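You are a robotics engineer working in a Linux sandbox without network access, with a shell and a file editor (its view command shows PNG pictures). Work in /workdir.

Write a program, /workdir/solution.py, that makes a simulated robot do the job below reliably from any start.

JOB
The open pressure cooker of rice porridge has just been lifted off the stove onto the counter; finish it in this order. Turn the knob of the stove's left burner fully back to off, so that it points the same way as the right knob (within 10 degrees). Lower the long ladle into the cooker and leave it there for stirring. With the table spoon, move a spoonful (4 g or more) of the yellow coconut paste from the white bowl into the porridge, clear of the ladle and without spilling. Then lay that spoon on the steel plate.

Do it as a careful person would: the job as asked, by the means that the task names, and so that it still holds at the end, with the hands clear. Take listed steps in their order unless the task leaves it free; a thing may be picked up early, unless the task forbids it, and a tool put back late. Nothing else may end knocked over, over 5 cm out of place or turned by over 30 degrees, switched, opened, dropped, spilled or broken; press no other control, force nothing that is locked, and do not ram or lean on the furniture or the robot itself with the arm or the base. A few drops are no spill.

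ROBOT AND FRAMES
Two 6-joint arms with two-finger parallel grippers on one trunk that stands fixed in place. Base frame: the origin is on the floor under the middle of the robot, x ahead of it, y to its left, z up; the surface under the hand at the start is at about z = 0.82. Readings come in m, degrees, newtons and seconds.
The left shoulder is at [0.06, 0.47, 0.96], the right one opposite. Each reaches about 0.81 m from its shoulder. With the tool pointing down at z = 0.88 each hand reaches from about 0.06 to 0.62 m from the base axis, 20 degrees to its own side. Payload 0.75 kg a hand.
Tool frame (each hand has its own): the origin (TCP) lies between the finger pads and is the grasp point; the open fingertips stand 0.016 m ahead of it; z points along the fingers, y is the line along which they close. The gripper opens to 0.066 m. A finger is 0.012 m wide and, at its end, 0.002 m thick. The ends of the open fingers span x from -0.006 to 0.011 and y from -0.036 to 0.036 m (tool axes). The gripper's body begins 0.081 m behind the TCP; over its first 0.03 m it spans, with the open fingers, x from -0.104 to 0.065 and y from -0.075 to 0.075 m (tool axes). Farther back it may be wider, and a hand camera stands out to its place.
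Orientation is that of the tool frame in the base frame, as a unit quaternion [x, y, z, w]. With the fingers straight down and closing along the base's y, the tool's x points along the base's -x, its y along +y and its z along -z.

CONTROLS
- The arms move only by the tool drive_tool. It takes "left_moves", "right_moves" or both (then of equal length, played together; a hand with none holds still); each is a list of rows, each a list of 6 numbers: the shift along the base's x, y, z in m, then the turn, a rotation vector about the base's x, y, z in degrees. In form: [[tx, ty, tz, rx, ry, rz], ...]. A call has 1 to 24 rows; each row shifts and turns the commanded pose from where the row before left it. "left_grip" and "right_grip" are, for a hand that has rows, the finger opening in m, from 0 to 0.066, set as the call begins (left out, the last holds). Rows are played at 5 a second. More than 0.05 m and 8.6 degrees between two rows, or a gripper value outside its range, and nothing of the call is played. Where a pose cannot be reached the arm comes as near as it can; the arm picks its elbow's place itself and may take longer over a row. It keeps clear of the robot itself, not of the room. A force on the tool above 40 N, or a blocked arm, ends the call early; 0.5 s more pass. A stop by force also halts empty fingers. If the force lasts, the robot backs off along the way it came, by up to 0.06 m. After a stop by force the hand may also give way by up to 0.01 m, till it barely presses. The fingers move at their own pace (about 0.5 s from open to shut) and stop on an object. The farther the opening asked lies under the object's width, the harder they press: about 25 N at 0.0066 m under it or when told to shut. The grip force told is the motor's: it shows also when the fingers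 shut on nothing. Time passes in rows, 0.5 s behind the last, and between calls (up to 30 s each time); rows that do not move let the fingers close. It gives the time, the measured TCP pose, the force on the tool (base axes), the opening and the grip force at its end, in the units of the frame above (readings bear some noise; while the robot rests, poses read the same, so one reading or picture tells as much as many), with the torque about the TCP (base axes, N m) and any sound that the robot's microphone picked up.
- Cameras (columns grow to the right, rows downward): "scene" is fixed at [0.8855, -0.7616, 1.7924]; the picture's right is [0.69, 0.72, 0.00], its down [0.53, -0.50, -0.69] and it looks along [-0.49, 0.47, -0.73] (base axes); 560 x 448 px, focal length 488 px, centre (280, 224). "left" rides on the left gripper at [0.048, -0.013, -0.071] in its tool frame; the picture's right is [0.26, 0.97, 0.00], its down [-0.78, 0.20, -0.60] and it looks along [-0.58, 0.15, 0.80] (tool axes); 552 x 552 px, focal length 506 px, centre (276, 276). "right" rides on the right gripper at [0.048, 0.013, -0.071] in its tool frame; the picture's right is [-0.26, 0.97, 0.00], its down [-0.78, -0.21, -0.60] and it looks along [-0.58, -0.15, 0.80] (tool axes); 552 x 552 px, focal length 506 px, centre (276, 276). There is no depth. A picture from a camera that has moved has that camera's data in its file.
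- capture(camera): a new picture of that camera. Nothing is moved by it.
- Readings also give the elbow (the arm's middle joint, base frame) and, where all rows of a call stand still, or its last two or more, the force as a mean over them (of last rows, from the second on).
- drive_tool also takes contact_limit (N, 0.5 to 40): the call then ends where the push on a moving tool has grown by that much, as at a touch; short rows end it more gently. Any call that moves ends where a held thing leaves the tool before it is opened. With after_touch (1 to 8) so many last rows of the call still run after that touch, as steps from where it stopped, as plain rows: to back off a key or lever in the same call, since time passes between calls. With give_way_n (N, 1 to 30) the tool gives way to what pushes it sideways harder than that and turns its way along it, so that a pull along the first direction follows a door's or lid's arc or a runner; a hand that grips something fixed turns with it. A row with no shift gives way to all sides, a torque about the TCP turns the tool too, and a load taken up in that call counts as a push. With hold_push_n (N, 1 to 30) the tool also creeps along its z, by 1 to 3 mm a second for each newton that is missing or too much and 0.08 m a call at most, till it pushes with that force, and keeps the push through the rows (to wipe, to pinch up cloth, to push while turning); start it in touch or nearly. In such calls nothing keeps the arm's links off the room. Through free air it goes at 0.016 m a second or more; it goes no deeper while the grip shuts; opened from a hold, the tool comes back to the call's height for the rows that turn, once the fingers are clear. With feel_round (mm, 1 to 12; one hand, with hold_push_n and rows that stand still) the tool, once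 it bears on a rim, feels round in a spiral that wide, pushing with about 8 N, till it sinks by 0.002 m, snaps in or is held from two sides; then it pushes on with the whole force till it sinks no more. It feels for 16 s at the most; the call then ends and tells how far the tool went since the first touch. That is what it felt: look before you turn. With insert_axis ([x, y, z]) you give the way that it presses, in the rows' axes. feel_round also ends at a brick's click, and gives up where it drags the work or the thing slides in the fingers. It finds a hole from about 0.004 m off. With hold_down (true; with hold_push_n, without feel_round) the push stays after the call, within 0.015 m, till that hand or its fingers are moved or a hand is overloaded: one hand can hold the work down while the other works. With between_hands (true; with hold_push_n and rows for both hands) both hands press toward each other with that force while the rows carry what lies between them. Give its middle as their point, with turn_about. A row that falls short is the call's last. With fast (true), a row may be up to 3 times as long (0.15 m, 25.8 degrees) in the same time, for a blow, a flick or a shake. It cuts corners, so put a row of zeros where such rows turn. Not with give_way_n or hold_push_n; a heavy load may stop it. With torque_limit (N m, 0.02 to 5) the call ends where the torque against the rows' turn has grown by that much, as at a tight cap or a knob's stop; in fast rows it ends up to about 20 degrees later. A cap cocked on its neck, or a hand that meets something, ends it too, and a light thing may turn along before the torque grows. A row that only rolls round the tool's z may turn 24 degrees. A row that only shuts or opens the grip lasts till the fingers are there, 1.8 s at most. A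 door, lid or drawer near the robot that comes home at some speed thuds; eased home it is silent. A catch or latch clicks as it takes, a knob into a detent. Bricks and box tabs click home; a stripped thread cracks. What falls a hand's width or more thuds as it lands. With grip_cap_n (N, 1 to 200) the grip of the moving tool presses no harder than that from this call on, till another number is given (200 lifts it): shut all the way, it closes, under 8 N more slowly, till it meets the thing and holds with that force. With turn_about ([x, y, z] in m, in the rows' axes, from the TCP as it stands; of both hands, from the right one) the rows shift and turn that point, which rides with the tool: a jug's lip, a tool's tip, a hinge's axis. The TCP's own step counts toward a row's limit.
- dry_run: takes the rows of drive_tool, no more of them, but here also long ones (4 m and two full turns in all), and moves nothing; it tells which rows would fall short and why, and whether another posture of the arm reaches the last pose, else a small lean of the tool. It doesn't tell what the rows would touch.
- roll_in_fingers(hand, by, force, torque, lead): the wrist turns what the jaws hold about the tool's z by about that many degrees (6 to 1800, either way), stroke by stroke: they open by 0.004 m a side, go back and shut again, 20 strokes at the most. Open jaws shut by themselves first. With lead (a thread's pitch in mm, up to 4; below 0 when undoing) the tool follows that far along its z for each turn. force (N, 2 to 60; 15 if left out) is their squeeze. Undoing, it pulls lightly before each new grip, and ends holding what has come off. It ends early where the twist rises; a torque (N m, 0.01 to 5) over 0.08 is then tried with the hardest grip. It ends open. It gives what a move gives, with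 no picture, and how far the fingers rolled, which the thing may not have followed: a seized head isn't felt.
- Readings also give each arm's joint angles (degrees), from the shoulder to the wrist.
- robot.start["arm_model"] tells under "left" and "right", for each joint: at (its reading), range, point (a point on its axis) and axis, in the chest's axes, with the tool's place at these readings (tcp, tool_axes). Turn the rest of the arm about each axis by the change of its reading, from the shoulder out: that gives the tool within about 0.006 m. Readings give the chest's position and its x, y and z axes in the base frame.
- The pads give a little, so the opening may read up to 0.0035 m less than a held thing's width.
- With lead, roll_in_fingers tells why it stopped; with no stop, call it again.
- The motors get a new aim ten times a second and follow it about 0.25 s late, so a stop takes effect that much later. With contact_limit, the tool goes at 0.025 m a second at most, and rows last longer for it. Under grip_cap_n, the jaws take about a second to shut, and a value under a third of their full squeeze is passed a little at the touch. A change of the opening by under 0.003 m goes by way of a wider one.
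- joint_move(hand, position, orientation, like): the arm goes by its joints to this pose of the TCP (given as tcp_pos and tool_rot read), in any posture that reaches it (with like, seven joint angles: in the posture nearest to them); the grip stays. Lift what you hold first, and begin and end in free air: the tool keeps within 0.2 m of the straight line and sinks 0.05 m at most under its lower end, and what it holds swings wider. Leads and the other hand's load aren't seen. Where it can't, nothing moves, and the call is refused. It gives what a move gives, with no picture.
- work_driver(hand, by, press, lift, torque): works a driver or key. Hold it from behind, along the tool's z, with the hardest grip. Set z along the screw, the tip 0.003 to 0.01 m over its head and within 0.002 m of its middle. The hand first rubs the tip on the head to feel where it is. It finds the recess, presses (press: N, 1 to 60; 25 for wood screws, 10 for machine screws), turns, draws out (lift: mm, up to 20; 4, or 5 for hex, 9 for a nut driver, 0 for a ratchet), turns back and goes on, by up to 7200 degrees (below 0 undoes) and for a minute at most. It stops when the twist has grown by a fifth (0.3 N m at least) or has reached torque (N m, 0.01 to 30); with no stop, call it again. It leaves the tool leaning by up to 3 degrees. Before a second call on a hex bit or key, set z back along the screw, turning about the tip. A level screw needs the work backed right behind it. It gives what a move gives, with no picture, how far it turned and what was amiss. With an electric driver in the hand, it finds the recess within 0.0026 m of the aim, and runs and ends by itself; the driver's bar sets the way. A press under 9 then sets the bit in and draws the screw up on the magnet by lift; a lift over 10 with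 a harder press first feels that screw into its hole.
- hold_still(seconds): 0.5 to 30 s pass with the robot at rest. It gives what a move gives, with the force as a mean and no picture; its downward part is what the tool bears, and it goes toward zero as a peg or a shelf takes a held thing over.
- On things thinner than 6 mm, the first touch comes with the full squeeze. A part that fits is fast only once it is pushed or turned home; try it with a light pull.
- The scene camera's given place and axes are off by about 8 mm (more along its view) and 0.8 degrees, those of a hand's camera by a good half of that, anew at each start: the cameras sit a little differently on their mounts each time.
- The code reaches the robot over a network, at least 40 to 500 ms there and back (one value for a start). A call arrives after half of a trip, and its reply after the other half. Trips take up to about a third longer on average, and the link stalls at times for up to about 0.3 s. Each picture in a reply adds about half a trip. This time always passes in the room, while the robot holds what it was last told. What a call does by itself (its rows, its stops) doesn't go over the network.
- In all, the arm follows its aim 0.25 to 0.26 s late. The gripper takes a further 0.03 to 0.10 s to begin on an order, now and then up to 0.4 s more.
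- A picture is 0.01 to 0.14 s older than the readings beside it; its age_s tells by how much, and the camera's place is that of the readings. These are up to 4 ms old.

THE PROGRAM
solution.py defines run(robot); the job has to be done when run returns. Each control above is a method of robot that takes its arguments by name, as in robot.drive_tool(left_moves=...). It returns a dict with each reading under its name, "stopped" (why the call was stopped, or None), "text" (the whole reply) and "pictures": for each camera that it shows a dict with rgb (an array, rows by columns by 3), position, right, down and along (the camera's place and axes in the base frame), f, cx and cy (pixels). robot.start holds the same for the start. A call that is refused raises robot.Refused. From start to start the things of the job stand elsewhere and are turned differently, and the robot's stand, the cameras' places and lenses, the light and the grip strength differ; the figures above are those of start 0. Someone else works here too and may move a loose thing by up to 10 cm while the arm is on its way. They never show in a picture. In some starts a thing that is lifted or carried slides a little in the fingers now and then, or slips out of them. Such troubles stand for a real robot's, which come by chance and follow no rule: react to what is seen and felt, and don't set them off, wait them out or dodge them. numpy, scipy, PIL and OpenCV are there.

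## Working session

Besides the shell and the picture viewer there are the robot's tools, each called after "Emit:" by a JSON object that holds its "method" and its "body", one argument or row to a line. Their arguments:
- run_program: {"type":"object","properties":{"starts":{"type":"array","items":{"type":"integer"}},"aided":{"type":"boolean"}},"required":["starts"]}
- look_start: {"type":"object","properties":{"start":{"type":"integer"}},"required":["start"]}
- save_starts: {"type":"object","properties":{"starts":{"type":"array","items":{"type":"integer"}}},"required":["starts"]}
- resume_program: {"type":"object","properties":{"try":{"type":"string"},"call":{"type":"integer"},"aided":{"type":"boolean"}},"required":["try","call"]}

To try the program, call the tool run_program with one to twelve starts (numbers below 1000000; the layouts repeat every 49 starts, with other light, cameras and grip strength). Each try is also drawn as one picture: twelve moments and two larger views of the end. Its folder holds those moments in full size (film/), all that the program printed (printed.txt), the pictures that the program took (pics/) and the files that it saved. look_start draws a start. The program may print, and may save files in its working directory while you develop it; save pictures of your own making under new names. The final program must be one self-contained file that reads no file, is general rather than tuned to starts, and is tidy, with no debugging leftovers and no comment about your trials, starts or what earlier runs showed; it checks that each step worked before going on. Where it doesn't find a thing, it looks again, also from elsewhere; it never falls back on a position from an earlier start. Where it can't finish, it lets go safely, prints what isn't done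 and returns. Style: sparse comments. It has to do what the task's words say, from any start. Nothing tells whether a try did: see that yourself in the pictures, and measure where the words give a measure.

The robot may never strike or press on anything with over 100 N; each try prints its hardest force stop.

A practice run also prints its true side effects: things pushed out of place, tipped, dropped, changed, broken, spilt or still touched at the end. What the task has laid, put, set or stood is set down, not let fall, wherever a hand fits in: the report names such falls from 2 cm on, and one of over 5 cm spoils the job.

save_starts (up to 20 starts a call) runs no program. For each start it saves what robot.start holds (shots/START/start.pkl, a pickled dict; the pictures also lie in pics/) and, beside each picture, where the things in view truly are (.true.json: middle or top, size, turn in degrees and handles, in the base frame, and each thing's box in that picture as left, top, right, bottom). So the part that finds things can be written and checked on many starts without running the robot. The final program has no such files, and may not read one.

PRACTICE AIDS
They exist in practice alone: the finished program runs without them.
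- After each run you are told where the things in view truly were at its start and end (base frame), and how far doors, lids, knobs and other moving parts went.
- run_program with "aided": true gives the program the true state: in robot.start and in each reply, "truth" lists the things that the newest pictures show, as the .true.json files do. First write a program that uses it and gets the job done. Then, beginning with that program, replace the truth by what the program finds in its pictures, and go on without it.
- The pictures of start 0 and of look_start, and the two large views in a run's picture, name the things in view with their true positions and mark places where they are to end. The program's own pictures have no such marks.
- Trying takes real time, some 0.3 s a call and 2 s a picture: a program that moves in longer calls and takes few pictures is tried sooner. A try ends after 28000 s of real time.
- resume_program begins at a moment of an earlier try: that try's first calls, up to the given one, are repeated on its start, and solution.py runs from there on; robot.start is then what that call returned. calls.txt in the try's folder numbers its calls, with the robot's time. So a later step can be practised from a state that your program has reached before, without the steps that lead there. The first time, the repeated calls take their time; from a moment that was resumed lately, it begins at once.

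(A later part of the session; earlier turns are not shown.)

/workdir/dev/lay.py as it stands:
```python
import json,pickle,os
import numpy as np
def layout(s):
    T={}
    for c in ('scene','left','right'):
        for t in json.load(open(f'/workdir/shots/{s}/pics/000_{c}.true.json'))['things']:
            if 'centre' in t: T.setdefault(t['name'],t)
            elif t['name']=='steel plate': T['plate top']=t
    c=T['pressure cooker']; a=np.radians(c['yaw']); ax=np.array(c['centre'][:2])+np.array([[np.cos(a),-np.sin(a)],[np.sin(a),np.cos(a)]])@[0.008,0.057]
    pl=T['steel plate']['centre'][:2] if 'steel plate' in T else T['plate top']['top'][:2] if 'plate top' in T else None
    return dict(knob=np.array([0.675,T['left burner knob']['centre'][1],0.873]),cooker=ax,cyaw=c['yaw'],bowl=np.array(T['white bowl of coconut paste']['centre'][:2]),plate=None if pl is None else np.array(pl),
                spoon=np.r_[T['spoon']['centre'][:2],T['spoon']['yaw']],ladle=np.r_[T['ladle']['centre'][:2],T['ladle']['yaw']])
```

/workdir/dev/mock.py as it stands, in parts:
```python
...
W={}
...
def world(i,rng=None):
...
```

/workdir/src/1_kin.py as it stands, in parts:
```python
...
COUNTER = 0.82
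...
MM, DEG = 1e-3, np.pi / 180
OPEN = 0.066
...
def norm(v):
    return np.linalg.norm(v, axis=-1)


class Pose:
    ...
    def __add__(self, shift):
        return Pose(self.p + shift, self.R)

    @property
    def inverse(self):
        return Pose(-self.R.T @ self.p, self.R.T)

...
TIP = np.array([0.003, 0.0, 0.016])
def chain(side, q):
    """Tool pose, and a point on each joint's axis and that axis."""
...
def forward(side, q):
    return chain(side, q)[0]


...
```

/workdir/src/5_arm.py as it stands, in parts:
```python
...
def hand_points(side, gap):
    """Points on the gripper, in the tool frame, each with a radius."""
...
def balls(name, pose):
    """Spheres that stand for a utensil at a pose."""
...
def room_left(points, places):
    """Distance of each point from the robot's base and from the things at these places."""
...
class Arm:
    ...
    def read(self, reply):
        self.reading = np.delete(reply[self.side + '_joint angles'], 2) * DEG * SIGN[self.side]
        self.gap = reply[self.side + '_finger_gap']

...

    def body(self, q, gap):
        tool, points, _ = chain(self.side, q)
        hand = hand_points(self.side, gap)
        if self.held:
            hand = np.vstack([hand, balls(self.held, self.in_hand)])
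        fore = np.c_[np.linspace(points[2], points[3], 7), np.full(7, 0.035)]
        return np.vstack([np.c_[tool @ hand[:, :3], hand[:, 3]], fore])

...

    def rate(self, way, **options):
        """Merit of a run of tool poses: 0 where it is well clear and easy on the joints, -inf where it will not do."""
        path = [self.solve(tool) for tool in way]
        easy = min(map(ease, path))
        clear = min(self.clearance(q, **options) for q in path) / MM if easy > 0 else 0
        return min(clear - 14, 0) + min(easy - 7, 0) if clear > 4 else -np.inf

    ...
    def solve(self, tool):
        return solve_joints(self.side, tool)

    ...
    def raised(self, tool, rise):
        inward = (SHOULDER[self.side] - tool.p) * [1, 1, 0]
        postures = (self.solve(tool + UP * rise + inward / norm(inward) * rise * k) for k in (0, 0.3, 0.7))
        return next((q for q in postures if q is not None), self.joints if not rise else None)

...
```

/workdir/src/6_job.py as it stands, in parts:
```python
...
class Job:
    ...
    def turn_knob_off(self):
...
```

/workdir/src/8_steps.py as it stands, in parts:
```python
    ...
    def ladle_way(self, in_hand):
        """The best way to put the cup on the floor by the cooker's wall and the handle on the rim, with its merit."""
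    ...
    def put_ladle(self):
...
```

```bash
cd /workdir; cat src/6_job.py src/7_pick.py
```

```text
# ---------------------------------------------------------------- the job

HOME = {'left': Pose([0.3, 0.36, 1.1], pointing(-20, 85)), 'right': Pose([0.3, -0.42, 1.12], pointing(10, 85))}
LOOK_AT = {'left': [(0.29, 0.11), (0.3, -0.06), (0.3, 0.3), (0.43, 0.05), (0.43, 0.3)],
           'right': [(0.3, -0.39), (0.28, -0.16), (0.32, -0.58), (0.44, -0.42), (0.32, 0.02)]}


def grasp(x, dip, lean=0):
    """Tool pose in a utensil's frame with the fingertips on the counter beside its handle."""
    R = rx(lean * DEG) @ pointing(0, dip)
    return Pose([x, 0, 0.02 * abs(np.sin(lean * DEG))] - R @ [0.01 if dip < 90 else -0.005, 0, 0.016], R)


class Job:
    def __init__(self, robot):
        self.robot = robot
        self.left, self.right = Arm(robot, 'left'), Arm(robot, 'right')
        pictures = robot.start['pictures']
        self.left.survey(self.left.look(pictures['left']), 'bowl', 'plate', 'knob')
        self.right.survey(self.right.look(pictures['right']), 'cooker')
        scene = View(pictures['scene'])
        for name in ('bowl', 'cooker'):
            known = self.left.places.get(name, self.right.places.get(name))
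            pose = Pose(known) if known is not None else find_rim(scene, name, spread([30, 30, 12], 2))
            for arm in (self.left, self.right):
                if pose and name not in arm.places:
                    arm.assume(name, pose.p, 0.03)
        self.in_cooker = np.zeros((0, 4))

    def use(self, arm):
        other = self.right if arm is self.left else self.left
        for name, place in other.places.items():
            if name not in arm.places:
                arm.assume(name, place, 0.03)
        arm.mind(other, self.in_cooker + np.r_[arm.places.get('cooker', np.zeros(3)), 0])
        return arm

    # ---- the knob

    def knob_posture(self):
        """For the end of the downward stroke: the hand off the bowl and the stove, elbow and wrist not straight."""
        arm, best = self.left, (-np.inf, None)
        for heading, dip, roll in itertools.product(range(-52, -19, 4), range(14, 42, 3), (-20, 0, 20)):
            R = pointing(heading, dip, roll)
            q, other = (arm.solve(Pose(arm.places['knob'] + np.array(point) * MM - R @ TIP, R))
                        for point in ((-20, -17, -8), (-17, 26, 12)))
            if q is not None and abs(q[3]) < 105 * DEG and q[4] > 8 * DEG:
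                _, _, elbow, forearm, wrist, _ = q / DEG
                clear = min(arm.clearance(q, 0, False), arm.clearance(other, 0, False)) / MM
                merit = (2 * min(clear - 6, elbow - 40, 5) + 0.15 * min(wrist, 20) + 0.1 * min(elbow, 55)
                         + 0.12 * dip - 0.03 * abs(roll + 10) - 0.12 * abs(heading + 24) - 0.03 * abs(forearm - 20))
                best = max(best, (merit, q, heading), key=lambda entry: entry[0])
        if best[1] is None:
            raise Trouble('the knob is out of reach')
        return best[1:]

    def turn_knob_off(self):
        arm = self.use(self.left)

        def looking(back, swing=0, spot=None):
            R = pointing(swing - 30, min(40 + 0.22 * back, 70))
            offset = np.array([-54 - back, 20 + 0.5 * back, 38 + 0.6 * back]) * MM
            return Pose(arm.places.get('knob', spot) + offset - R @ TIP, R)

        def at(*point):
            return arm.with_tips_at(posture, arm.places['knob'] + np.array(point) * MM)

        for back, side in ((85, 0), (140, 0.1), (170, -0.1), (140, 0.25), (200, 0)):
            goal = looking(back, spot=np.array([0.66, side, HEIGHT['knob']]))
            if arm.clearance(arm.solve(goal)) > 0.02:
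                arm.travel(goal)
                if 'knob' in arm.survey(arm.look(), 'bowl', 'knob'):
                    break
                arm.places.pop('knob', None)
        else:
            raise Trouble('the knob is not to be seen')
        arm.travel(looking(0))
        for attempt in range(10):
            seen = arm.survey(arm.look(), 'knob').get('knob')
            if seen is None or seen.angle is None:
                arm.travel(looking(15 + 8 * attempt, (0, 8, -8)[attempt % 3]), grip=OPEN)
                continue
            if abs(seen.angle) < 5:
                arm.travel(looking(60))
                return
            # Shut fingers press the fin's right end down, then its left end over to upright.
            posture, heading = self.knob_posture()
            y, more = -12 + 8 * np.tan(heading * DEG), min(attempt, 4)
            down = [(-29, y + 2, 28), (-19, y, 18), (-19, y, 6), (-19, y, -6), (-20, y, -10 - more),
                    (-20, y, -10 - more), (-23, y, 12), (-29, y + 2, 32), (-30, 14, 33), (-29, 34, 32)]
            across = [(-26, 33, 29), (-20, 32, 18), (-17, 30, 9), (-16, 25, 8), (-16, 11, 11), (-21, -3 - more, 13),
                      (-22, -4 - more, 13), (-22, -4 - more, 13), (-34, 2, 17), (-46, 12, 30)]
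            lead = down if seen.angle > 55 else [(-38, 31, 33)]
            path = [at(*point) for point in lead + across]
            arm.play(arm.sweep(arm.joints, path[0]) + path[1:], grip=0)
            for _ in range(3):
                if norm(arm.tool @ TIP - arm.places['knob']) < 0.045:
                    arm.move(arm.tool + [-0.022, 0.008, 0.014])
            arm.play(arm.sweep(arm.joints, arm.solve(looking(0))), grip=OPEN)
        raise Trouble('the knob does not come to OFF')

    # ---- finding things

    def sight(self, arm, view, name, near=None):
        doubt = arm.sighting_doubt(view.pose @ [0, 0, 0.25]) + np.diag(spread(0, 0, 6) ** 2)
        if near:
            shifts = np.array(list(itertools.product([0], (0, -4, 4, -8, 8), (0, -4, 4)))) * MM
            return best_fit(view, name, [near @ Pose(shift) for shift in shifts], doubt, whole=False)
        return best_fit(view, name, search(view, SHAPES[name], COUNTER, range(0, 360, 3), 5, least=0.6), doubt)

    def find_utensil(self, arm, name, last=None):
        spots = ([last[:2]] if last is not None else []) + LOOK_AT[arm.side]
        along = -90 if arm is self.left else 90
        for heading, spot in itertools.product((along, along / 3), spots):
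            view = arm.watch(np.r_[spot, COUNTER], 0.4 if name == 'ladle' else 0.33, 68, heading)
            if view:
                arm.survey(view, 'cooker', 'bowl', 'plate')
                pose = self.sight(arm, view, name)
                if pose:
                    return lying(pose.p, pose.heading)
        raise Trouble(f'the {name} is not to be seen')

    def find_vessel(self, arm, name, distance=0.33):
        """Look at a vessel where it was last seen, then round about. Gives the view."""
        self.use(arm)
        spots = [(arm.places[name][:2], distance + back) for back in (0, 0.1)] if name in arm.places else []
        spots += [((0.42, y), 0.42) for y in sorted(np.arange(-0.3, 0.7, 0.2), key=lambda y: abs(y - SHOULDER[arm.side][1] / 2))]
        for spot, distance in spots:
            view = arm.watch(np.r_[spot, HEIGHT[name]], distance, 50)
            if view and arm.survey(view, name):
                return view
        raise Trouble(f'the {name} is not to be seen')

    def follow(self, watcher, arm, name, distance=0.33):
        """Let the watcher look at a vessel; if it has been moved, tell the other arm. Gives whether it has."""
        before = watcher.places[name]
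        self.find_vessel(watcher, name, distance)
        moved = norm(watcher.places[name] - before) > 0.015
        if moved:
            arm.assume(name, arm.places[name] + watcher.places[name] - before, 0.01)
        self.use(arm)
        return moved

    # ---- taking and putting down

    def best_grasp(self, arm, thing, options):
        """Of the options (liking, grasp), the best at this place: tool poses from the grasp outward."""
        return arm.best_way([(liking, [thing @ hold + out * back for back in (0, 0.025, 0.055, 0.09)])
                             for liking, hold in options for out in (UP, -(thing @ hold).R[:, 2])], gap=0.045)[1]

    def take(self, arm, name, thing, way):
        """Close in with a look at each stage, pinch the handle and lift. False if the utensil is not where it was."""
        way = [thing.inverse @ tool for tool in way]
        pinched = np.array([(way[0] @ TIP)[0], 0, 0])
        width = 2 * np.interp(pinched[0], *PROFILE[name].T[:2])
        view = arm.watch(thing @ [NECK[name] - 0.03, 0, 0], 0.21, 50, bearing(thing.R @ way[0].R[:, 1]) - 90)
        for near in (False, True):
            if near:
                arm.travel(thing @ way[3], grip=OPEN)
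                arm.move(thing @ way[1], step=0.02)
                view = arm.look()
            seen = self.sight(arm, view, name, near and thing) if view else thing
            if not seen or norm(seen.p - thing.p) > 0.025 or norm(seen.to(thing)[3:]) > 10 * DEG:
                arm.move(arm.tool + UP * 0.05 * near)
                return False
            thing = lying(seen @ pinched, seen.heading) @ Pose(-pinched)
        goal = thing @ way[0]
        arm.move(goal + UP * 0.011, step=0.012, grip=width + 0.022)
        arm.settle(goal + UP * 0.011)
        arm.touch(goal)
        arm.set_grip(0)
        lies = arm.tool.inverse @ (thing + UP * (arm.tool.p - goal.p)[2])
        if abs(arm.gap - width) < 0.005:
            arm.held, arm.in_hand = name, lies + [0, -(lies @ pinched)[1], 0]
        else:
            arm.set_grip(width + 0.022)
        arm.move(arm.tool + UP * 0.01, thing @ way[2], step=0.015)
        return arm.held is not None

    def pick_up(self, arm, name):
        last = arm.tool.p if arm.in_hand else None
        for _ in range(6):
            thing = self.find_utensil(self.use(arm), name, last)
            way = self.best_grasp(arm, thing, self.ladle_grasps() if name == 'ladle' else self.spoon_grasps())
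            if way is None:
                last = self.shift(arm, name, thing).p
            elif self.take(arm, name, thing, way):
                return
            else:
                last = thing.p
        raise Trouble(f'the {name} cannot be picked up')

    def free_places(self, arm, name):
        """Places on the counter where a utensil lies clear of everything and is easy to take, the best first."""
        side, edge = np.sign(SHOULDER[arm.side][1]), self.left.places['knob'][0] - 0.455
        ys = (0.1, 0.04, 0.16, -0.02) if name == 'spoon' else (0.42, 0.5, 0.34)
        for y, x in itertools.product(ys, (0.075, 0.05, 0.11)):
            pose = lying((edge + x, side * y, COUNTER), -95 * side)
            if room_left(balls(name, pose)[:, :3], arm.places).min() > 0.03:
                yield pose

    def shift(self, arm, name, thing):
        """Take a utensil from above and lay it where it can be taken for use. Gives where it lies then."""
        grasps = [(-0.1 * abs(dip - 80) - 100 * abs(x - 0.01) - 3 * bool(flip), lying((x, 0, 0), flip) @ grasp(0, dip))
                  for x, dip, flip in itertools.product((0.01, -0.015, -0.035), (80, 68, 95), (0, 180))]
        for place in self.free_places(arm, name):
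            if self.best_grasp(arm, place, self.ladle_grasps() if name == 'ladle' else self.spoon_grasps()):
                way = self.best_grasp(arm, thing, [(liking + arm.rate([place @ hold + UP * z for z in (0, 0.07)]), hold)
                                                   for liking, hold in grasps])
                if way:
                    if not self.take(arm, name, thing, way):
                        return thing
                    self.put_down(arm, place)
                    return place
        raise Trouble(f'the {name} lies where the hand cannot get at it')

    def put_down(self, arm, place):
        goal = place @ arm.in_hand.inverse
        arm.travel(goal + UP * 0.06)
        arm.move(goal + UP * 0.012, step=0.015)
        arm.touch(goal, 6)
        self.release(arm)

    def release(self, arm):
        arm.held = None
        arm.set_grip(arm.gap + 0.022)
        arm.move(arm.tool + UP * 0.02, arm.tool + UP * 0.045 - arm.tool.R[:, 2] * 0.025, step=0.015)

    def persist(self, step):
        """Carry a step out, beginning it anew when the utensil slips from the fingers."""
        for _ in range(3):
            try:
                return step()
            except Slipped as why:
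                print(f'Trying again: {why}.')
        return step()
```

```bash
cd /workdir; cat src/8_steps.py; cat dev/mock.py dev/t18.py dev/dbg.py dev/mk.sh
```

```text
    # ---- the ladle

    def ladle_way(self, in_hand):
        """The best way to put the cup on the floor by the cooker's wall and the handle on the rim, with its merit."""
        arm, ways = self.right, []
        for heading in (50, 40, 60, 30, 70, 20, -130, -140, -120, -150, -110):
            way = [lying(np.r_[arm.places['cooker'][:2], z] + toward(heading) * out, heading, pitch) @ Pose(-CUP)
                   @ in_hand.inverse for out, z, pitch in ((0, 1.03, 15), (0.022, 0.955, 33), (0.04, 0.885, 49), (0.045, 0.857, 49))]
            ways.append((-0.15 * abs(heading % 180 - 48) - 2 * (heading < 0), way))
        return arm.best_way(ways, but='cooker')

    def ladle_grasps(self):
        options = []
        for x, dip, lean in itertools.product((12, -4, 28), (48, 54, 60, 68, 76), (0, -10, 10, -18, 18)):
            hold = grasp(x * MM, dip, lean)
            merit = self.ladle_way(hold.inverse)[0]
            options.append((merit - 0.15 * abs(x - 16) - 0.1 * abs(dip - 52) - 0.5 * abs(lean), hold))
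        return options

    def put_ladle(self):
        arm = self.right
        self.find_vessel(self.left, 'cooker', 0.36)
        self.find_vessel(arm, 'cooker')
        self.pick_up(arm, 'ladle')
        arm.look()
        for _ in range(4):
            way = self.ladle_way(arm.in_hand)[1]
            if way is None:
                raise Trouble('the cooker is out of reach')
            arm.travel(way[0])
            if not self.follow(self.left, arm, 'cooker', 0.36):
                break
        arm.look()
        arm.move(*way[1:3], step=0.018)
        arm.settle(way[2], 0.003)
        arm.touch(way[3], 6)
        ladle = arm.tool @ arm.in_hand
        self.release(arm)
        self.ladle_heading = ladle.heading
        self.in_cooker = balls('ladle', ladle + -arm.places['cooker']) + [0, 0, 0, 0.015]
        self.use(arm).travel(HOME['right'], grip=OPEN)
        self.find_vessel(self.left, 'cooker', 0.36)

    # ---- the spoon

    def spoon_at(self, in_hand, point, heading, pitch=0, roll=0):
        """Tool pose that has the middle of the spoon's bowl at a point."""
        return lying(point, heading, pitch, roll) @ Pose(-SCOOP) @ in_hand.inverse

    def scooping_way(self, in_hand, deeper=0):
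        """From above the bowl, two strokes through the paste and out again with the spoon level."""
        arm, ways = self.left, []
        stroke = [(-23, 1, 44), (-23, -24 - deeper, 44), (-14, -27 - deeper, 40), (0, -29 - deeper, 33), (14, -30 - deeper, 27)]
        steps = [(-10, 71, 20), (-20, 26, 40), *stroke, (11, -4, 26), *stroke, (15, -22, 21), (15, -10, 14), (12, 8, 7), (5, 40, 4)]
        for swing in (0, -15, 15, -30, 30, -45, 45, -60):
            heading = bearing(arm.places['bowl'] - SHOULDER['left']) + swing
            ways.append((-0.05 * abs(swing + 5), [
                self.spoon_at(in_hand, arm.places['bowl'] + (toward(heading) * ahead + UP * up) * MM, heading, pitch)
                for ahead, up, pitch in steps]))
        return arm.best_way(ways, but='bowl')

    def tipping_way(self, in_hand):
        """Roll the spoon over with its load above the porridge, to one side of the ladle."""
        arm, ways = self.left, []
        spot = arm.places['cooker'] + toward(self.ladle_heading % 180 + (100 if self.ladle_heading > 0 else 80)) * 0.05
        for swing, pitch, side, short in itertools.product((0, -12, 12, -24), (10, 0, -10), (1, -1), (0, 0.02, 0.04)):
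            heading = bearing(spot - SHOULDER['left']) + swing
            way = [self.spoon_at(in_hand, spot + UP * 0.038 - toward(heading) * (0.01 + short * max(1 - roll / 50, 0)),
                                 heading, pitch, side * roll) for roll in (0, 25, 50, 80, 115)]
            ways.append((-0.1 * abs(swing) - 0.15 * abs(pitch - 5) - 150 * short, way))
        return arm.best_way(ways)

    def laying_way(self, in_hand):
        arm, ways = self.left, []
        for heading in range(-110, 111, 20):
            spoon = lying(np.r_[arm.places['plate'][:2], COUNTER + 0.007] - toward(heading) * 0.005, heading, 4)
            ways.append((-0.03 * abs(heading + 60), [spoon @ in_hand.inverse + UP * up for up in (0.12, 0.06, 0)]))
        return arm.best_way(ways, but='plate')

    def spoon_grasps(self):
        options = []
        for x, dip in itertools.product((-45, -39), (48, 52, 56, 61, 66)):
            hold = grasp(x * MM, dip)
            merit = self.scooping_way(hold.inverse)[0] + self.tipping_way(hold.inverse)[0]
            options.append((merit - 0.4 * abs(x + 45) - 0.3 * abs(dip - 48), hold))
        return options

    def planned(self, plan, what):
        way = plan(self.left.in_hand)[1]
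        if way is None:
            raise Trouble(f'the {what} is out of reach')
        return way

    def add_paste(self):
        arm = self.left
        for name in ('plate', 'bowl'):
            self.find_vessel(arm, name, 0.3)
        self.pick_up(arm, 'spoon')
        arm.look()
        arm.travel(self.planned(self.scooping_way, 'bowl')[0])
        arm.survey(arm.look_past(), 'bowl')
        way = self.planned(self.scooping_way, 'bowl')
        arm.move(*way[1:3], step=0.015)
        arm.settle(way[2])
        arm.move(*way[3:], step=0.008)
        arm.travel(way[0] + UP * 0.04)
        arm.look()
        self.find_vessel(self.right, 'bowl')
        self.find_vessel(self.right, 'cooker', 0.38)
        way = self.planned(self.tipping_way, 'cooker')
        self.use(arm).travel(way[0] + UP * 0.03 - way[0].R[:, 2] * 0.05)
        arm.survey(arm.look_past(), 'cooker')
        way = self.planned(self.tipping_way, 'cooker')
        arm.move(*way, step=0.02, rest=4)
        self.right.look()
        arm.move(*way[::-1])
        arm.look()

    def lay_spoon(self):
        arm = self.use(self.left)
        if not arm.held:
            self.pick_up(arm, 'spoon')
        arm.travel(self.planned(self.laying_way, 'plate')[0])
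        arm.survey(arm.look_past(), 'plate')
        self.put_down(arm, self.planned(self.laying_way, 'plate')[-1] @ arm.in_hand)
        self.find_vessel(arm, 'plate', 0.3)

    def withdraw(self):
        for arm in (self.left, self.right):
            self.use(arm).travel(HOME[arm.side], grip=OPEN)
exec(open('/workdir/dev/load.py').read())
S0=start(5)
find_mount=lambda pic,side,gap: MOUNT[side]
class Robot:
    Refused=ValueError
    def __init__(s,S): s.start=S; s.q={k:joints(S,k) for k in SIGN}; s.cmd={k:forward(k,s.q[k]) for k in SIGN}; s.gap={k:.066 for k in SIGN}; s.t=0; s.log=[]
    def drive_tool(s,**k):
        side='left' if 'left_moves' in k else 'right'; rows=k[side+'_moves']; s.t+=len(rows)*.2+.8
        if side+'_grip' in k:
            s.gap[side]=k[side+'_grip']
            if s.gap[side]==0: s.gap[side]=W.get('width',0)
        stop=None; arm=getattr(W['job'],side)
        for r in rows:
            s.cmd[side]=s.cmd[side].nudged(np.array(r)*[1,1,1,DEG,DEG,DEG]); q=solve_joints(side,s.cmd[side])
            if q is None: print('   unreachable row'); continue
            s.q[side]=q
            if W.get('loaded') and side=='left': W['tilt']=max(W['tilt'],np.degrees(np.arccos((s.cmd[side]@arm.in_hand).R[2,2])))
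        return {side+'_joint angles':np.insert(s.q[side]/DEG*SIGN[side],2,0),side+'_finger_gap':s.gap[side],'stopped':stop,side+'_force':[0,0,0]}
trailing=lambda side,q,sl: np.zeros(6)
W={}
class V:
    def __init__(s,arm): s.pose=arm.tool@arm.mount
    def sees(s,p): c=s.pose.inverse@p; return c[2]>0 and abs(c[0]/c[2])<.4 and abs(c[1]/c[2])<.6
Arm.look=Arm.look_past=lambda self,pic=None: V(self)
def survey(self,view,*names):
    f={}
    for n in names:
        if n in W['places'] and view.sees(W['places'][n]):
            self.assume(n,W['places'][n],.005); f[n]=Pose(W['places'][n]); f[n].angle=W['angle']
    return f
Arm.survey=survey
def touch(self,goal,force=7): self.move(goal,step=.004)
Arm.touch=touch
def sight(self,arm,view,name,near=None):
    W['width']=.022 if name=='ladle' else .009
    return W[name] if near or view.sees(W[name].p) else None
Job.sight=sight
_rel=Job.release
def release(self,arm): W[arm.held]=arm.tool@arm.in_hand; W['notes'].append('rel '+arm.held); _rel(self,arm)
Job.release=release
find_rim=lambda *a: None
def world(i,rng=None):
    l=layout(i); W.clear(); W.update(angle=90,tilt=0,notes=[])
    W['places']={'cooker':np.r_[l['cooker'],.96],'bowl':np.r_[l['bowl'],.879],'knob':l['knob'],'plate':np.r_[l['plate'],.84]}
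    W['ladle']=lying(np.r_[l['ladle'][:2],COUNTER],l['ladle'][2]+180); W['spoon']=lying(np.r_[l['spoon'][:2],COUNTER],l['spoon'][2])
    r=Robot(start(i)); job=Job(r); W['job']=job
    for a in (job.left,job.right):
        for n in ('cooker','bowl'): a.assume(n,W['places'][n],.01)
    job.left.assume('knob',l['knob'],.01)
    return r,job
exec(open('/workdir/dev/mock.py').read())
import traceback
for i in map(int,sys.argv[1:]):
    r,job=world(i); t0=time.time(); W['angle']=0
    try:
        for step in (job.turn_knob_off,job.put_ladle,job.add_paste,job.lay_spoon,job.withdraw): step()
        print(i,'ok',round(r.t),W['notes'],round(time.time()-t0,1))
    except Trouble as e: print(i,'FAIL',step.__name__,e,W['notes'],[f.name+':'+str(f.lineno) for f in traceback.extract_tb(e.__traceback__)][2:])

# ======== development wrapper
import pickle, time
np.set_printoptions(precision=1, suppress=True, linewidth=200)
LOG = []; TRUE = {}; NOW = [0.0]
class Spy:
    def __init__(s, robot): s._r = robot; s.start = robot.start; s.Refused = robot.Refused; s.note('start', {}, robot.start)
    def note(s, name, k, r):
        LOG.append((name, k, {a: b for a, b in r.items() if a != 'text'}))
        NOW[0] = r.get('t', NOW[0])
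        for t in r.get('truth', []):
            if 'centre' in t: TRUE[t['name']] = t
        extra = [l[:90] for l in r['text'].split('\n') if l and 'changed by as much' not in l and ('out of reach' in l or not l.startswith(('left', 'right', 't:', 'chest', 'stops so', 'picture', 'scene')))]
        if extra and name not in ('start', 'capture'): print(f'   !! t={NOW[0]} call {len(LOG)-1}', extra)
    def __getattr__(s, name):
        f = getattr(s._r, name)
        def call(**k):
            r = f(**k); s.note(name, k, r); return r
        return call
def true_place(name):
    key = {'bowl': 'white bowl of coconut paste', 'plate': 'steel plate', 'cooker': 'pressure cooker', 'knob': 'left burner knob'}.get(name, name)
    if key not in TRUE: return np.full(3, np.nan)
    t = TRUE[key]; c = np.array(t['centre'])
    if name == 'cooker': c = c + rz(t['yaw'] * DEG) @ [0.008, 0.057, 0]
    if name == 'knob': c[0] += 0.009
    if name in HEIGHT: c[2] = HEIGHT[name]
    return c
VERBOSE = set()
_survey = Arm.survey
def survey(self, view, *names):
    f = _survey(self, view, *names)
    if 'see' in VERBOSE:
        print(f' see {self.side[0]} t={NOW[0]} #{len(LOG)-1}', ' '.join(f"{n}:{(p.p-true_place(n))*1e3}s{p.support:.2f}" + (f" ang {p.angle and round(p.angle,1)}/{TRUE.get('left burner knob',{}).get('now')}" if n == 'knob' else '') for n, p in f.items()), 'missing', [n for n in names if n not in f], self.state[:7] / DEG)
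    return f
Arm.survey = survey
_play = Arm.play
def play(self, path, *a, **k):
    r = _play(self, path, *a, **k)
    if len(path): LOG[-1][2]['wanted'] = (self.side, path[-1] - self.error(path[-1]), self.sliding.copy())
    if 'move' in VERBOSE and len(path):
        print(f" go {self.side[0]} t={NOW[0]} #{len(LOG)-1} n={len(path)} err {(self.tool @ TIP - forward(self.side, path[-1]) @ TIP)*1e3} F {norm(self.reply[self.side+'_force']):.0f} q3 {self.reading[2]/DEG:.0f}", f"knob {TRUE.get('left burner knob',{}).get('now')}" if 'knob' in VERBOSE else '')
    return r
Arm.play = play
def rel(name, pose):
    t = TRUE[name]; h = t['yaw'] + (180 if name == 'ladle' else 0)
    return f"{(pose.p - np.r_[t['centre'][:2], COUNTER]) * 1e3} {(pose.heading - h + 180) % 360 - 180:.1f}"
_sight = Job.sight
def sight(self, arm, view, name, near=None):
    p = _sight(self, arm, view, name, near)
    print(f' {name} t={NOW[0]} #{len(LOG)-1}', p and f"{rel(name, p)} s{p.support:.2f}/{soundness(name, p):.2f} share {p.share:.2f} tilt {rotvec(p.R @ rz(-p.heading*DEG))[:2] / DEG}")
    return p
Job.sight = sight
def wrap(body):
    def run(robot):
        try: body(Spy(robot))
        finally: pickle.dump(LOG, open('log.pkl', 'wb'))
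    return run
#!/bin/sh
cd /workdir; cat src/[0-8]*.py dev/dbg.py dev/$1.py > solution.py; python3 -m py_compile solution.py
```

```bash
cd /workdir; cat src/3_knob.py; cat dev/load.py; cat dev/t8.py dev/x1.py dev/x5.py; ls runs | tail -5; ls runs/027_start5
```

```text
# ---------------------------------------------------------------- the knob's dial

# The dial's frame lies on the stove's front at the knob's axis, with the base's axes.
HIGH_ENDS = np.array([[0, 23.0, 0], [0, 47.4, 0]]) * MM
OFF_LABEL = np.array([0, 0, 23.4]) * MM
FIN_FRONT, MARK_RADIUS = -26 * MM, 9.4 * MM
FACING = np.array([[0, 0, 1.0], [1, 0, 0], [0, 1, 0]])


def print_at(view, image, dial, middle, size, wider, gaps, axes=FACING):
    """Middle and half of the long axis, in the dial's frame, of the brightest print in a window (sizes in mm).

    What is wider than the given box is background; gaps between letters are closed."""
    cell = 0.4

    def box(*sides):
        return np.ones([int(side / cell / 2) * 2 + 1 for side in sides[::-1]], np.uint8)

    window = Pose(middle - axes @ np.r_[size, 0] * MM / 2, axes)
    flat, free = (view.flatten(a, dial @ window, cell * MM, np.int32(np.divide(size, cell))) for a in (image, view.free))
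    flat = cv2.morphologyEx(flat, cv2.MORPH_TOPHAT, box(*wider)) * free
    flat -= np.median(flat)
    peak = np.sort(flat, None)[-60]
    count, labels = cv2.connectedComponents(cv2.morphologyEx(np.uint8(flat > 0.5 * peak), cv2.MORPH_CLOSE, box(gaps, gaps)))
    if peak < 8 or count < 2:
        return None
    weight = np.clip(flat / peak - 0.25, 0, 0.5)
    patch = cv2.dilate(np.uint8(labels == np.bincount(labels.flat, weight.flat)[1:].argmax() + 1), box(1, 1))
    rows, columns = np.nonzero(patch)
    if free[rows, columns].min() < 0.5:
        return None
    at, weight = np.c_[columns, rows] * cell * MM, weight[rows, columns]
    sizes, directions = np.linalg.eigh(np.cov(at.T, aweights=weight, ddof=0))
    half = directions[:, 1] * np.sign(directions[0, 1]) * np.sqrt(3 * sizes[1])
    return window @ np.r_[np.average(at, 0, weight), 0], axes[:, :2] @ half


def find_mark(view, white, dial):
    """The white line on the knob's fin: bright, with the fin dark on both sides and at its other end."""
    turns = np.array([rx((90 - angle) * DEG) @ FACING for angle in range(-20, 125, 5)])
    strips = np.array([[(r + shift, side, 0) for r in range(-4, 5, 2)]
                       for shift, side in ((0, 0), (0, 3.3), (0, -3.3), (-14, 0))]) * MM
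    shifts = np.array(list(itertools.product([0], range(-4, 5), range(-4, 5)))) * MM + [FIN_FRONT, 0, 0]
    middles = turns[:, None, :, 0] * MARK_RADIUS + shifts
    points = middles[:, :, None, None] + np.einsum('aij,spj->aspi', turns, strips)[:, None]
    level = np.log(view.sample(white, view.project(dial @ points)) + 15).mean(-1)
    score = level[..., 0] - level[..., 1:].max(-1)
    a, b = np.unravel_index(score.argmax(), score.shape)
    return print_at(view, white, dial, middles[a, b], (22, 9), (8, 8), 0, turns[a]) if score[a, b] > 0.12 else None


def read_dial(view, orange, guess, doubt):
    """Fit the dial to its HIGH and OFF prints and the knob's mark; the pose carries the knob's angle from OFF."""
    white, dial = cv2.GaussianBlur(view.rgb.min(2), (0, 0), 0.7), guess
    for stage in range(5):
        angle = None
        high = print_at(view, orange, dial, HIGH_ENDS.mean(0), (46, 24), (12, 12), 4)
        if high is None or not 0.008 < high[1][1] < 0.018:
            return None
        pairs = list(zip(HIGH_ENDS, (high[0] - high[1], high[0] + high[1])))
        off = stage > 0 and print_at(view, white, dial, OFF_LABEL, (36, 14), (18, 0), 3)
        if off and 0.004 < off[1][1] < 0.01:
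            pairs.append((OFF_LABEL, off[0]))
        mark = stage > 2 and find_mark(view, white, dial)
        if mark and 0.004 < norm(mark[1]) < 0.011:
            along = mark[1] / norm(mark[1])
            angle = np.arctan2(along[1], along[2]) / DEG
            pairs.append((along * MARK_RADIUS + [FIN_FRONT, 0, 0], mark[0]))
        points, seen = (np.repeat(part, 2, 0) for part in zip(*pairs))
        noise = 0.5 + 0.25 * MM * view.f / norm(dial.p - view.pose.p)
        dial, information, miss = align(view, points, view.project(dial @ seen), np.tile(np.eye(2), (len(pairs), 1)),
                                        dial, guess, doubt, noise)
    agree = np.abs(miss).reshape(-1, 2).max(1) < 4 * noise
    dial.information, dial.support, dial.angle = information, agree.sum() / 4, angle if agree[-1] else None
    return dial


def find_dial(view, doubt, near=None):
    """The dial of the leftmost knob in the picture, or of the one near a place."""
    r, g, b = np.moveaxis(cv2.GaussianBlur(view.rgb, (0, 0), 0.8), -1, 0)
    orange = np.min([r - b, 2 * (g - b), 3 * (r - g)], 0)
    blur = 0.003 * view.f / (0.45 if near is None else norm(near - view.pose.p))
    tint = np.maximum(orange, -10) / (r + 40) * view.free
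    score = cv2.GaussianBlur(tint, (0, 0), blur) - cv2.GaussianBlur(tint, (0, 0), 4 * blur)
    peaks = np.argwhere((score == cv2.dilate(score, np.ones((int(6 * blur),) * 2, np.uint8))) & (score > 0.03))
    found = []
    for uv in sorted(peaks[:, ::-1], key=lambda uv: -score[uv[1], uv[0]]):
        plane = (UP * HEIGHT['knob'], UP) if near is None else (near, FACING[:, 2])
        place = view.on_plane(uv, *plane) - HIGH_ENDS.mean(0)
        if (0.5 < place[0] < 0.8 if near is None else norm(place - near) < 0.07) and len(found) < 5:
            found.append(read_dial(view, orange, Pose(place), doubt))
    found = [dial for dial in found if dial and dial.support > 0.7]
    return max(found, key=lambda dial: dial.support + dial.p[1], default=None)


import glob,sys,pickle,json,time
sys.path.insert(0,'/workdir/dev')
exec(compile(''.join(open(_f).read() for _f in sorted(glob.glob('/workdir/src/[0-8]*.py'))),'all','exec'))
from lay import layout
np.set_printoptions(precision=2,suppress=True,linewidth=190)
def start(i): return pickle.load(open(f'/workdir/shots/{i}/start.pkl','rb'))
def joints(r,side): return np.radians(np.delete(r[side+'_joint angles'],2))*SIGN[side]
def canvas(v,g=0.7): return np.ascontiguousarray((255*(v.rgb/255.)**g).astype(np.uint8))
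def draw(im,v,shape,pose,col=(0,255,0),r=1):
    uv,n,seen=v.trace(shape,pose)
    for p,s in zip(uv,seen):
        if abs(p).max()<3000: cv2.circle(im,tuple(np.int32(p+.5).tolist()),r,col if s else (255,0,0),-1)
def label(im,t): cv2.putText(im,str(t),(4,16),0,0.55,(0,255,255),2); return im
def sheet(ims,cols=4,size=480,out='/workdir/dev/m0.png'):
    ims=[cv2.resize(i,(size,int(size*ims[0].shape[0]/ims[0].shape[1])),interpolation=cv2.INTER_AREA if i.shape[1]>size else cv2.INTER_CUBIC) for i in ims]; ims+=[ims[0]*0]*(-len(ims)%cols)
    cv2.imwrite(out,np.vstack([np.hstack(ims[i:i+cols]) for i in range(0,len(ims),cols)])[...,::-1])
class Fake:
    def __init__(s,L): s.start=L[0][2]
def load(run):
    d=glob.glob(f'/workdir/runs/{run}*')[0]; return pickle.load(open(d+'/log.pkl','rb'))
def views(run,side='left'):
    """(index, arm, picture, truth) for each capture of that side; the arm holds the latest readings."""
    L=load(run); arm=Arm(Fake(L),side); T={}
    for i,(n,k,r) in enumerate(L):
        for t in r.get('truth',[]):
            if 'centre' in t: T[t['name']]=t
        if side+'_finger_gap' in r: arm.read(r)
        if side in r.get('pictures',{}): yield i,arm,r['pictures'][side],dict(T)
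def place(T,name):
    key={'bowl':'white bowl of coconut paste','plate':'steel plate','cooker':'pressure cooker','knob':'left burner knob'}.get(name,name)
    if key not in T: return np.full(3,np.nan)
    t=T[key]; c=np.array(t['centre'])
    if name=='cooker': c=c+rz(t['yaw']*DEG)@[0.008,0.057,0]
    if name=='knob': c[0]+=0.009
    if name in HEIGHT: c[2]=HEIGHT[name]
    return c
exec(open('/workdir/dev/load.py').read())
# usage: t8.py run [indices...]   all hand pictures, upright
L=load(sys.argv[1]); want=set(map(int,sys.argv[2:])); ims=[]
for i,(n,k,r) in enumerate(L):
    for side,pic in r.get('pictures',{}).items():
        if side!='scene' and (i in want or not want and i):
            ims.append(label(canvas(View(pic))[::-1,::-1].copy(),f"{sys.argv[1]} {i} {side[0]}"))
n=len(ims); sheet(ims[:24],min(n,4) if n<13 else 5 if n<21 else 6,400 if n<13 else 330)
VERBOSE |= {'knob'}
_ap = Arm.play
def _p(self, path, *a, **k):
    r = _ap(self, path, *a, **k)
    if len(path) > 9: print(f" t={NOW[0]} n={len(path)} knob {TRUE.get('left burner knob',{}).get('now')}")
    return r
Arm.play = _p
def body(robot):
    job = Job(robot)
    try: job.turn_knob_off()
    except Trouble as e: print("TROUBLE", e)
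run = wrap(body)
def body(robot):
    job = Job(robot); L, R = job.left, job.right
    L.mind(R)
    L.survey(L.watch(L.places['bowl'], 0.25, 55), 'bowl', 'knob')
    L.survey(L.watch(L.places['cooker'], 0.33, 45), 'cooker')
    thing = job.find(L, 'spoon')
    hold, out = job.best_grasp(L, thing, job.spoon_grasps())
    print(job.take(L, 'spoon', thing, hold, out), L.gap)
    def rep(s):
        e = L.tool @ L.in_hand; t = TRUE['spoon']; print(s, len(LOG) - 1, np.array(t['centre']) * 1e3 - e @ [0, 0, 0.009] * 1e3, t['yaw'] - round(e.heading), t['tilt'], round(-np.degrees(np.arcsin(e.R[2, 0]))), (np.array(TRUE['white bowl of coconut paste']['centre']) * 1e3))
        LOG[-1][2]['in_hand'] = (L.in_hand.p, L.in_hand.R); LOG[-1][2]['state'] = L.state.copy(); LOG[-1][2]['tag'] = s
    h = -42; u = rz(h * DEG)[:, 0]
    def at(s, z, p, y=0): return job.spoon_at(np.r_[(L.places['bowl'] + rz(h * DEG) @ [s, y, 0] * MM)[:2], z * MM + 0.8], h, p)
    long = [(-24, 80, 45), (-24, 55, 45), (-14, 52, 40), (0, 50, 33), (16, 49, 26)]
    up = [(17, 57, 21), (16, 69, 14), (12, 87, 5), (5, 110, 0)]
    variants = [long + up, long + [(12, 75, 25), (-20, 80, 40)] + long + up, [(-24, 80, 45), (-24, 52, 45), (-14, 48, 40), (0, 46, 32), (18, 46, 25)] + up,
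                [(-8, 80, 40), (-8, 52, 38), (0, 49, 33), (16, 49, 26), (16, 49, 26), (16, 49, 26)] + up]
    for k, v in enumerate(variants):
        L.travel(at(-10, 150, 20)); L.survey(L.look(), 'bowl')
        if not k: R.mind(L); R.watch(L.places['bowl'] + UP * 0.03, 0.22, 30, 55); L.mind(R)
        L.move(at(-20, 105, 40), at(*v[0]), step=0.015); L.settle(at(*v[0]))
        L.move(*[at(*w) for w in v[1:]], step=0.007); L.look(); R.look(); rep(f'out {k}')
        if k == 3: break
        if not k: park = R.tool
        R.mind(L); R.travel(Pose([0.25, -0.2, 1.1], pointing(30, 70))); L.mind(R)
        way = job.tipping_way(np.r_[L.places['cooker'][:2] + 0.052 * rz(150 * DEG)[:2, 0], 0.995])
        L.move(at(0, 205, 0), way[0] + UP * 0.01, step=0.025); L.move(*way, rest=3); R.look(); rep('tipped'); L.move(*way[::-1]); L.look()
        L.travel(at(-10, 150, 20)); R.mind(L); R.travel(park)
run = wrap(body)
023_start5
024_start5
025_start5
026_start5
027_start5
calls.txt
film
film.png
log.pkl
pics
printed.txt
solution.py
```

```bash
cd /workdir; python3 - <<'E'
import re
p='src/5_arm.py'; s=open(p).read()
old=s[s.index("    def body(self, q, gap):"):s.index("    def rate(self, way")]
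new='''    def body(self, q, gap, load=True):
        tool, points, _ = chain(self.side, q)
        hand = hand_points(self.side, gap)
        if self.held and load:
            hand = np.vstack([hand, balls(self.held, self.in_hand)])
        fore = np.c_[np.linspace(points[2], points[3], 7), np.full(7, 0.035)]
        return np.vstack([np.c_[tool @ hand[:, :3], hand[:, 3]], fore])

    def clearance(self, q, gap=OPEN, tips=True, but=None):
        """Least distance of the arm and its load from the room and the other arm, but for the vessel worked in."""
        if q is None:
            return -1.0
        gap = self.gap if self.held else gap
        body = self.body(q, gap, load=but is None)
        above = (body[:, 2] - body[:, 3]).min() - COUNTER
        if tips:
            ends = forward(self.side, q) @ [TIP + [0, gap / 2, 0], TIP - [0, gap / 2, 0]]
            body = np.vstack([body, np.c_[ends, [0.005] * 2]])
        room = room_left(body[:, :3], {name: place for name, place in self.places.items() if name != but})
        apart = norm(body[:, None, :3] - self.obstacles[:, :3]) - self.obstacles[:, 3]
        return min(above, (np.minimum(room, apart.min(1, initial=1)) - body[:, 3]).min())

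'''
s=s.replace(old,new); open(p,'w').write(s)
p='dev/t18.py'; s=open(p).read()
s=s.replace("traceback.extract_tb(e.__traceback__)][2:]","traceback.extract_tb(e.__traceback__)][1:]"); open(p,'w').write(s)
E
cd dev; (python3 t18.py 5 0 1 2 3 4 6 7 8 9 &  python3 t18.py 10 11 12 13 14 15 16 17 18 19; wait)
```

```text
Traceback (most recent call last):
  File "/workdir/dev/t18.py", line 6, in <module>
    for step in (job.turn_knob_off,job.put_ladle,job.add_paste,job.lay_spoon,job.withdraw): step()
                                                                                            ~~~~^^
  File "all", line 1142, in put_ladle
  File "<string>", line 39, in release
  File "all", line 1094, in release
TypeError: unsupported operand type(s) for -: 'Pose' and 'float'
Traceback (most recent call last):
  File "/workdir/dev/t18.py", line 6, in <module>
    for step in (job.turn_knob_off,job.put_ladle,job.add_paste,job.lay_spoon,job.withdraw): step()
                                                                                            ~~~~^^
  File "all", line 1142, in put_ladle
  File "<string>", line 39, in release
  File "all", line 1094, in release
TypeError: unsupported operand type(s) for -: 'Pose' and 'float'
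```

```bash
cd /workdir; python3 - <<'E'
p='src/1_kin.py'; s=open(p).read()
s=s.replace('''        return Pose(self.p + shift, self.R)
''','''        return Pose(self.p + shift, self.R)

    def __sub__(self, shift):
        return Pose(self.p - shift, self.R)
''');open(p,'w').write(s)
p='src/8_steps.py'; s=open(p).read()
s=s.replace("ladle + -arm.places","ladle - arm.places");open(p,'w').write(s)
E
cd dev; (python3 t18.py `seq 0 19` > /tmp/a.txt 2>&1 &  python3 t18.py `seq 20 39` > /tmp/b.txt 2>&1; wait; cat /tmp/a.txt /tmp/b.txt)
```

```text
0 ok 109 ['rel ladle', 'rel spoon'] 1.0
1 ok 123 ['rel ladle', 'rel spoon'] 1.1
2 ok 130 ['rel ladle', 'rel spoon', 'rel spoon'] 1.5
3 ok 114 ['rel ladle', 'rel spoon'] 1.0
4 ok 110 ['rel ladle', 'rel spoon'] 0.9
5 ok 108 ['rel ladle', 'rel spoon'] 0.9
6 ok 108 ['rel ladle', 'rel spoon'] 0.9
7 ok 110 ['rel ladle', 'rel spoon'] 0.9
8 ok 136 ['rel ladle', 'rel spoon', 'rel spoon'] 1.4
9 ok 115 ['rel ladle', 'rel spoon'] 1.0
10 ok 109 ['rel ladle', 'rel spoon'] 0.9
11 ok 108 ['rel ladle', 'rel spoon'] 0.9
12 ok 108 ['rel ladle', 'rel spoon'] 0.9
13 FAIL put_ladle the right arm cannot follow a path ['rel ladle'] ['put_ladle:1145', 'release:39', 'release:1097', 'move:826']
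14 ok 115 ['rel ladle', 'rel spoon'] 0.9
15 ok 110 ['rel ladle', 'rel spoon'] 0.8
16 ok 113 ['rel ladle', 'rel spoon'] 0.9
17 ok 111 ['rel ladle', 'rel spoon'] 0.9
18 ok 108 ['rel ladle', 'rel spoon'] 0.8
19 ok 109 ['rel ladle', 'rel spoon'] 0.8
20 ok 108 ['rel ladle', 'rel spoon'] 0.9
21 ok 112 ['rel ladle', 'rel spoon'] 1.0
22 ok 110 ['rel ladle', 'rel spoon'] 0.9
23 ok 134 ['rel ladle', 'rel spoon', 'rel spoon'] 1.6
24 ok 109 ['rel ladle', 'rel spoon'] 0.9
25 ok 108 ['rel ladle', 'rel spoon'] 0.9
26 ok 110 ['rel ladle', 'rel spoon'] 0.9
27 ok 111 ['rel ladle', 'rel spoon'] 0.9
28 ok 112 ['rel ladle', 'rel spoon'] 0.9
29 ok 110 ['rel ladle', 'rel spoon'] 0.9
30 ok 107 ['rel ladle', 'rel spoon'] 0.9
31 FAIL put_ladle the right arm finds no clear way [] ['put_ladle:1137', 'travel:843']
32 ok 109 ['rel ladle', 'rel spoon'] 0.9
33 ok 110 ['rel ladle', 'rel spoon'] 0.9
34 ok 110 ['rel ladle', 'rel spoon'] 0.9
35 ok 118 ['rel ladle', 'rel spoon'] 1.1
36 ok 119 ['rel ladle', 'rel spoon'] 0.9
37 ok 108 ['rel ladle', 'rel spoon'] 0.9
38 ok 112 ['rel ladle', 'rel spoon'] 0.9
39 ok 136 ['rel ladle', 'rel spoon', 'rel spoon'] 1.7
```

```bash
cd /workdir; cat > dev/t19.py <<'E'
exec(open('/workdir/dev/mock.py').read())
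r,job=world(31); W['angle']=0
job.turn_knob_off()
try: job.put_ladle()
except Trouble as e: print(e)
arm=job.right
print(arm.joints/DEG, arm.clearance(arm.joints), arm.tool.p, (arm.tool@arm.in_hand).heading)
m,way=job.ladle_way(arm.in_hand); print(m,(way[0]@arm.in_hand).heading,arm.solve(way[0])/DEG,arm.clearance(arm.solve(way[0])))
for rise in (0,.05,.1,.17,.25): 
    a,b=arm.raised(arm.tool,rise),arm.raised(way[0],rise); print(rise,a is not None and (a/DEG,arm.clearance(a)),b is not None and (b/DEG,arm.clearance(b)))
print(job.left.tool.p)
E
cd dev; python3 t19.py
```

```text
the right arm finds no clear way
[ 62.35  28.96  88.48 -20.06  92.93 148.81] 0.03275237991930037 [ 0.29 -0.18  0.89] -82.0
-0.3 49.99999999999999 [ 14.94  -5.05 101.72  12.98  66.43 -38.5 ] 0.030500000000000305
0 (array([ 62.35,  28.96,  88.48, -20.06,  92.93, 148.81]), np.float64(0.0327523799193004)) (array([ 14.94,  -5.05, 101.72,  12.98,  66.43, -38.5 ]), np.float64(0.030500000000000305))
0.05 (array([ 62.35,  25.09,  84.59, -20.37, 100.22, 146.11]), np.float64(0.012249482920269894)) (array([ 14.94,  -5.36,  92.5 ,  12.26,  75.74, -36.3 ]), np.float64(0.08050000000000013))
0.1 (array([ 62.35,  22.43,  78.94, -21.11, 107.98, 143.08]), np.float64(-0.008241050413304446)) (array([ 14.94,  -4.05,  81.39,  11.92,  85.32, -34.22]), np.float64(0.1305000000000004))
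0.17 (array([ 62.35,  21.13,  67.52, -23.24, 119.77, 137.84]), np.float64(-0.020560191717385573)) (array([ 14.94,   1.21,  60.86,  12.08, 100.26, -31.05]), np.float64(0.16984003945929038))
0.25 False (array([ 13.18,  -1.87,  45.41,  14.16, 118.62, -28.06]), np.float64(0.16067589350013795))
[0.35 0.   1.12]
```

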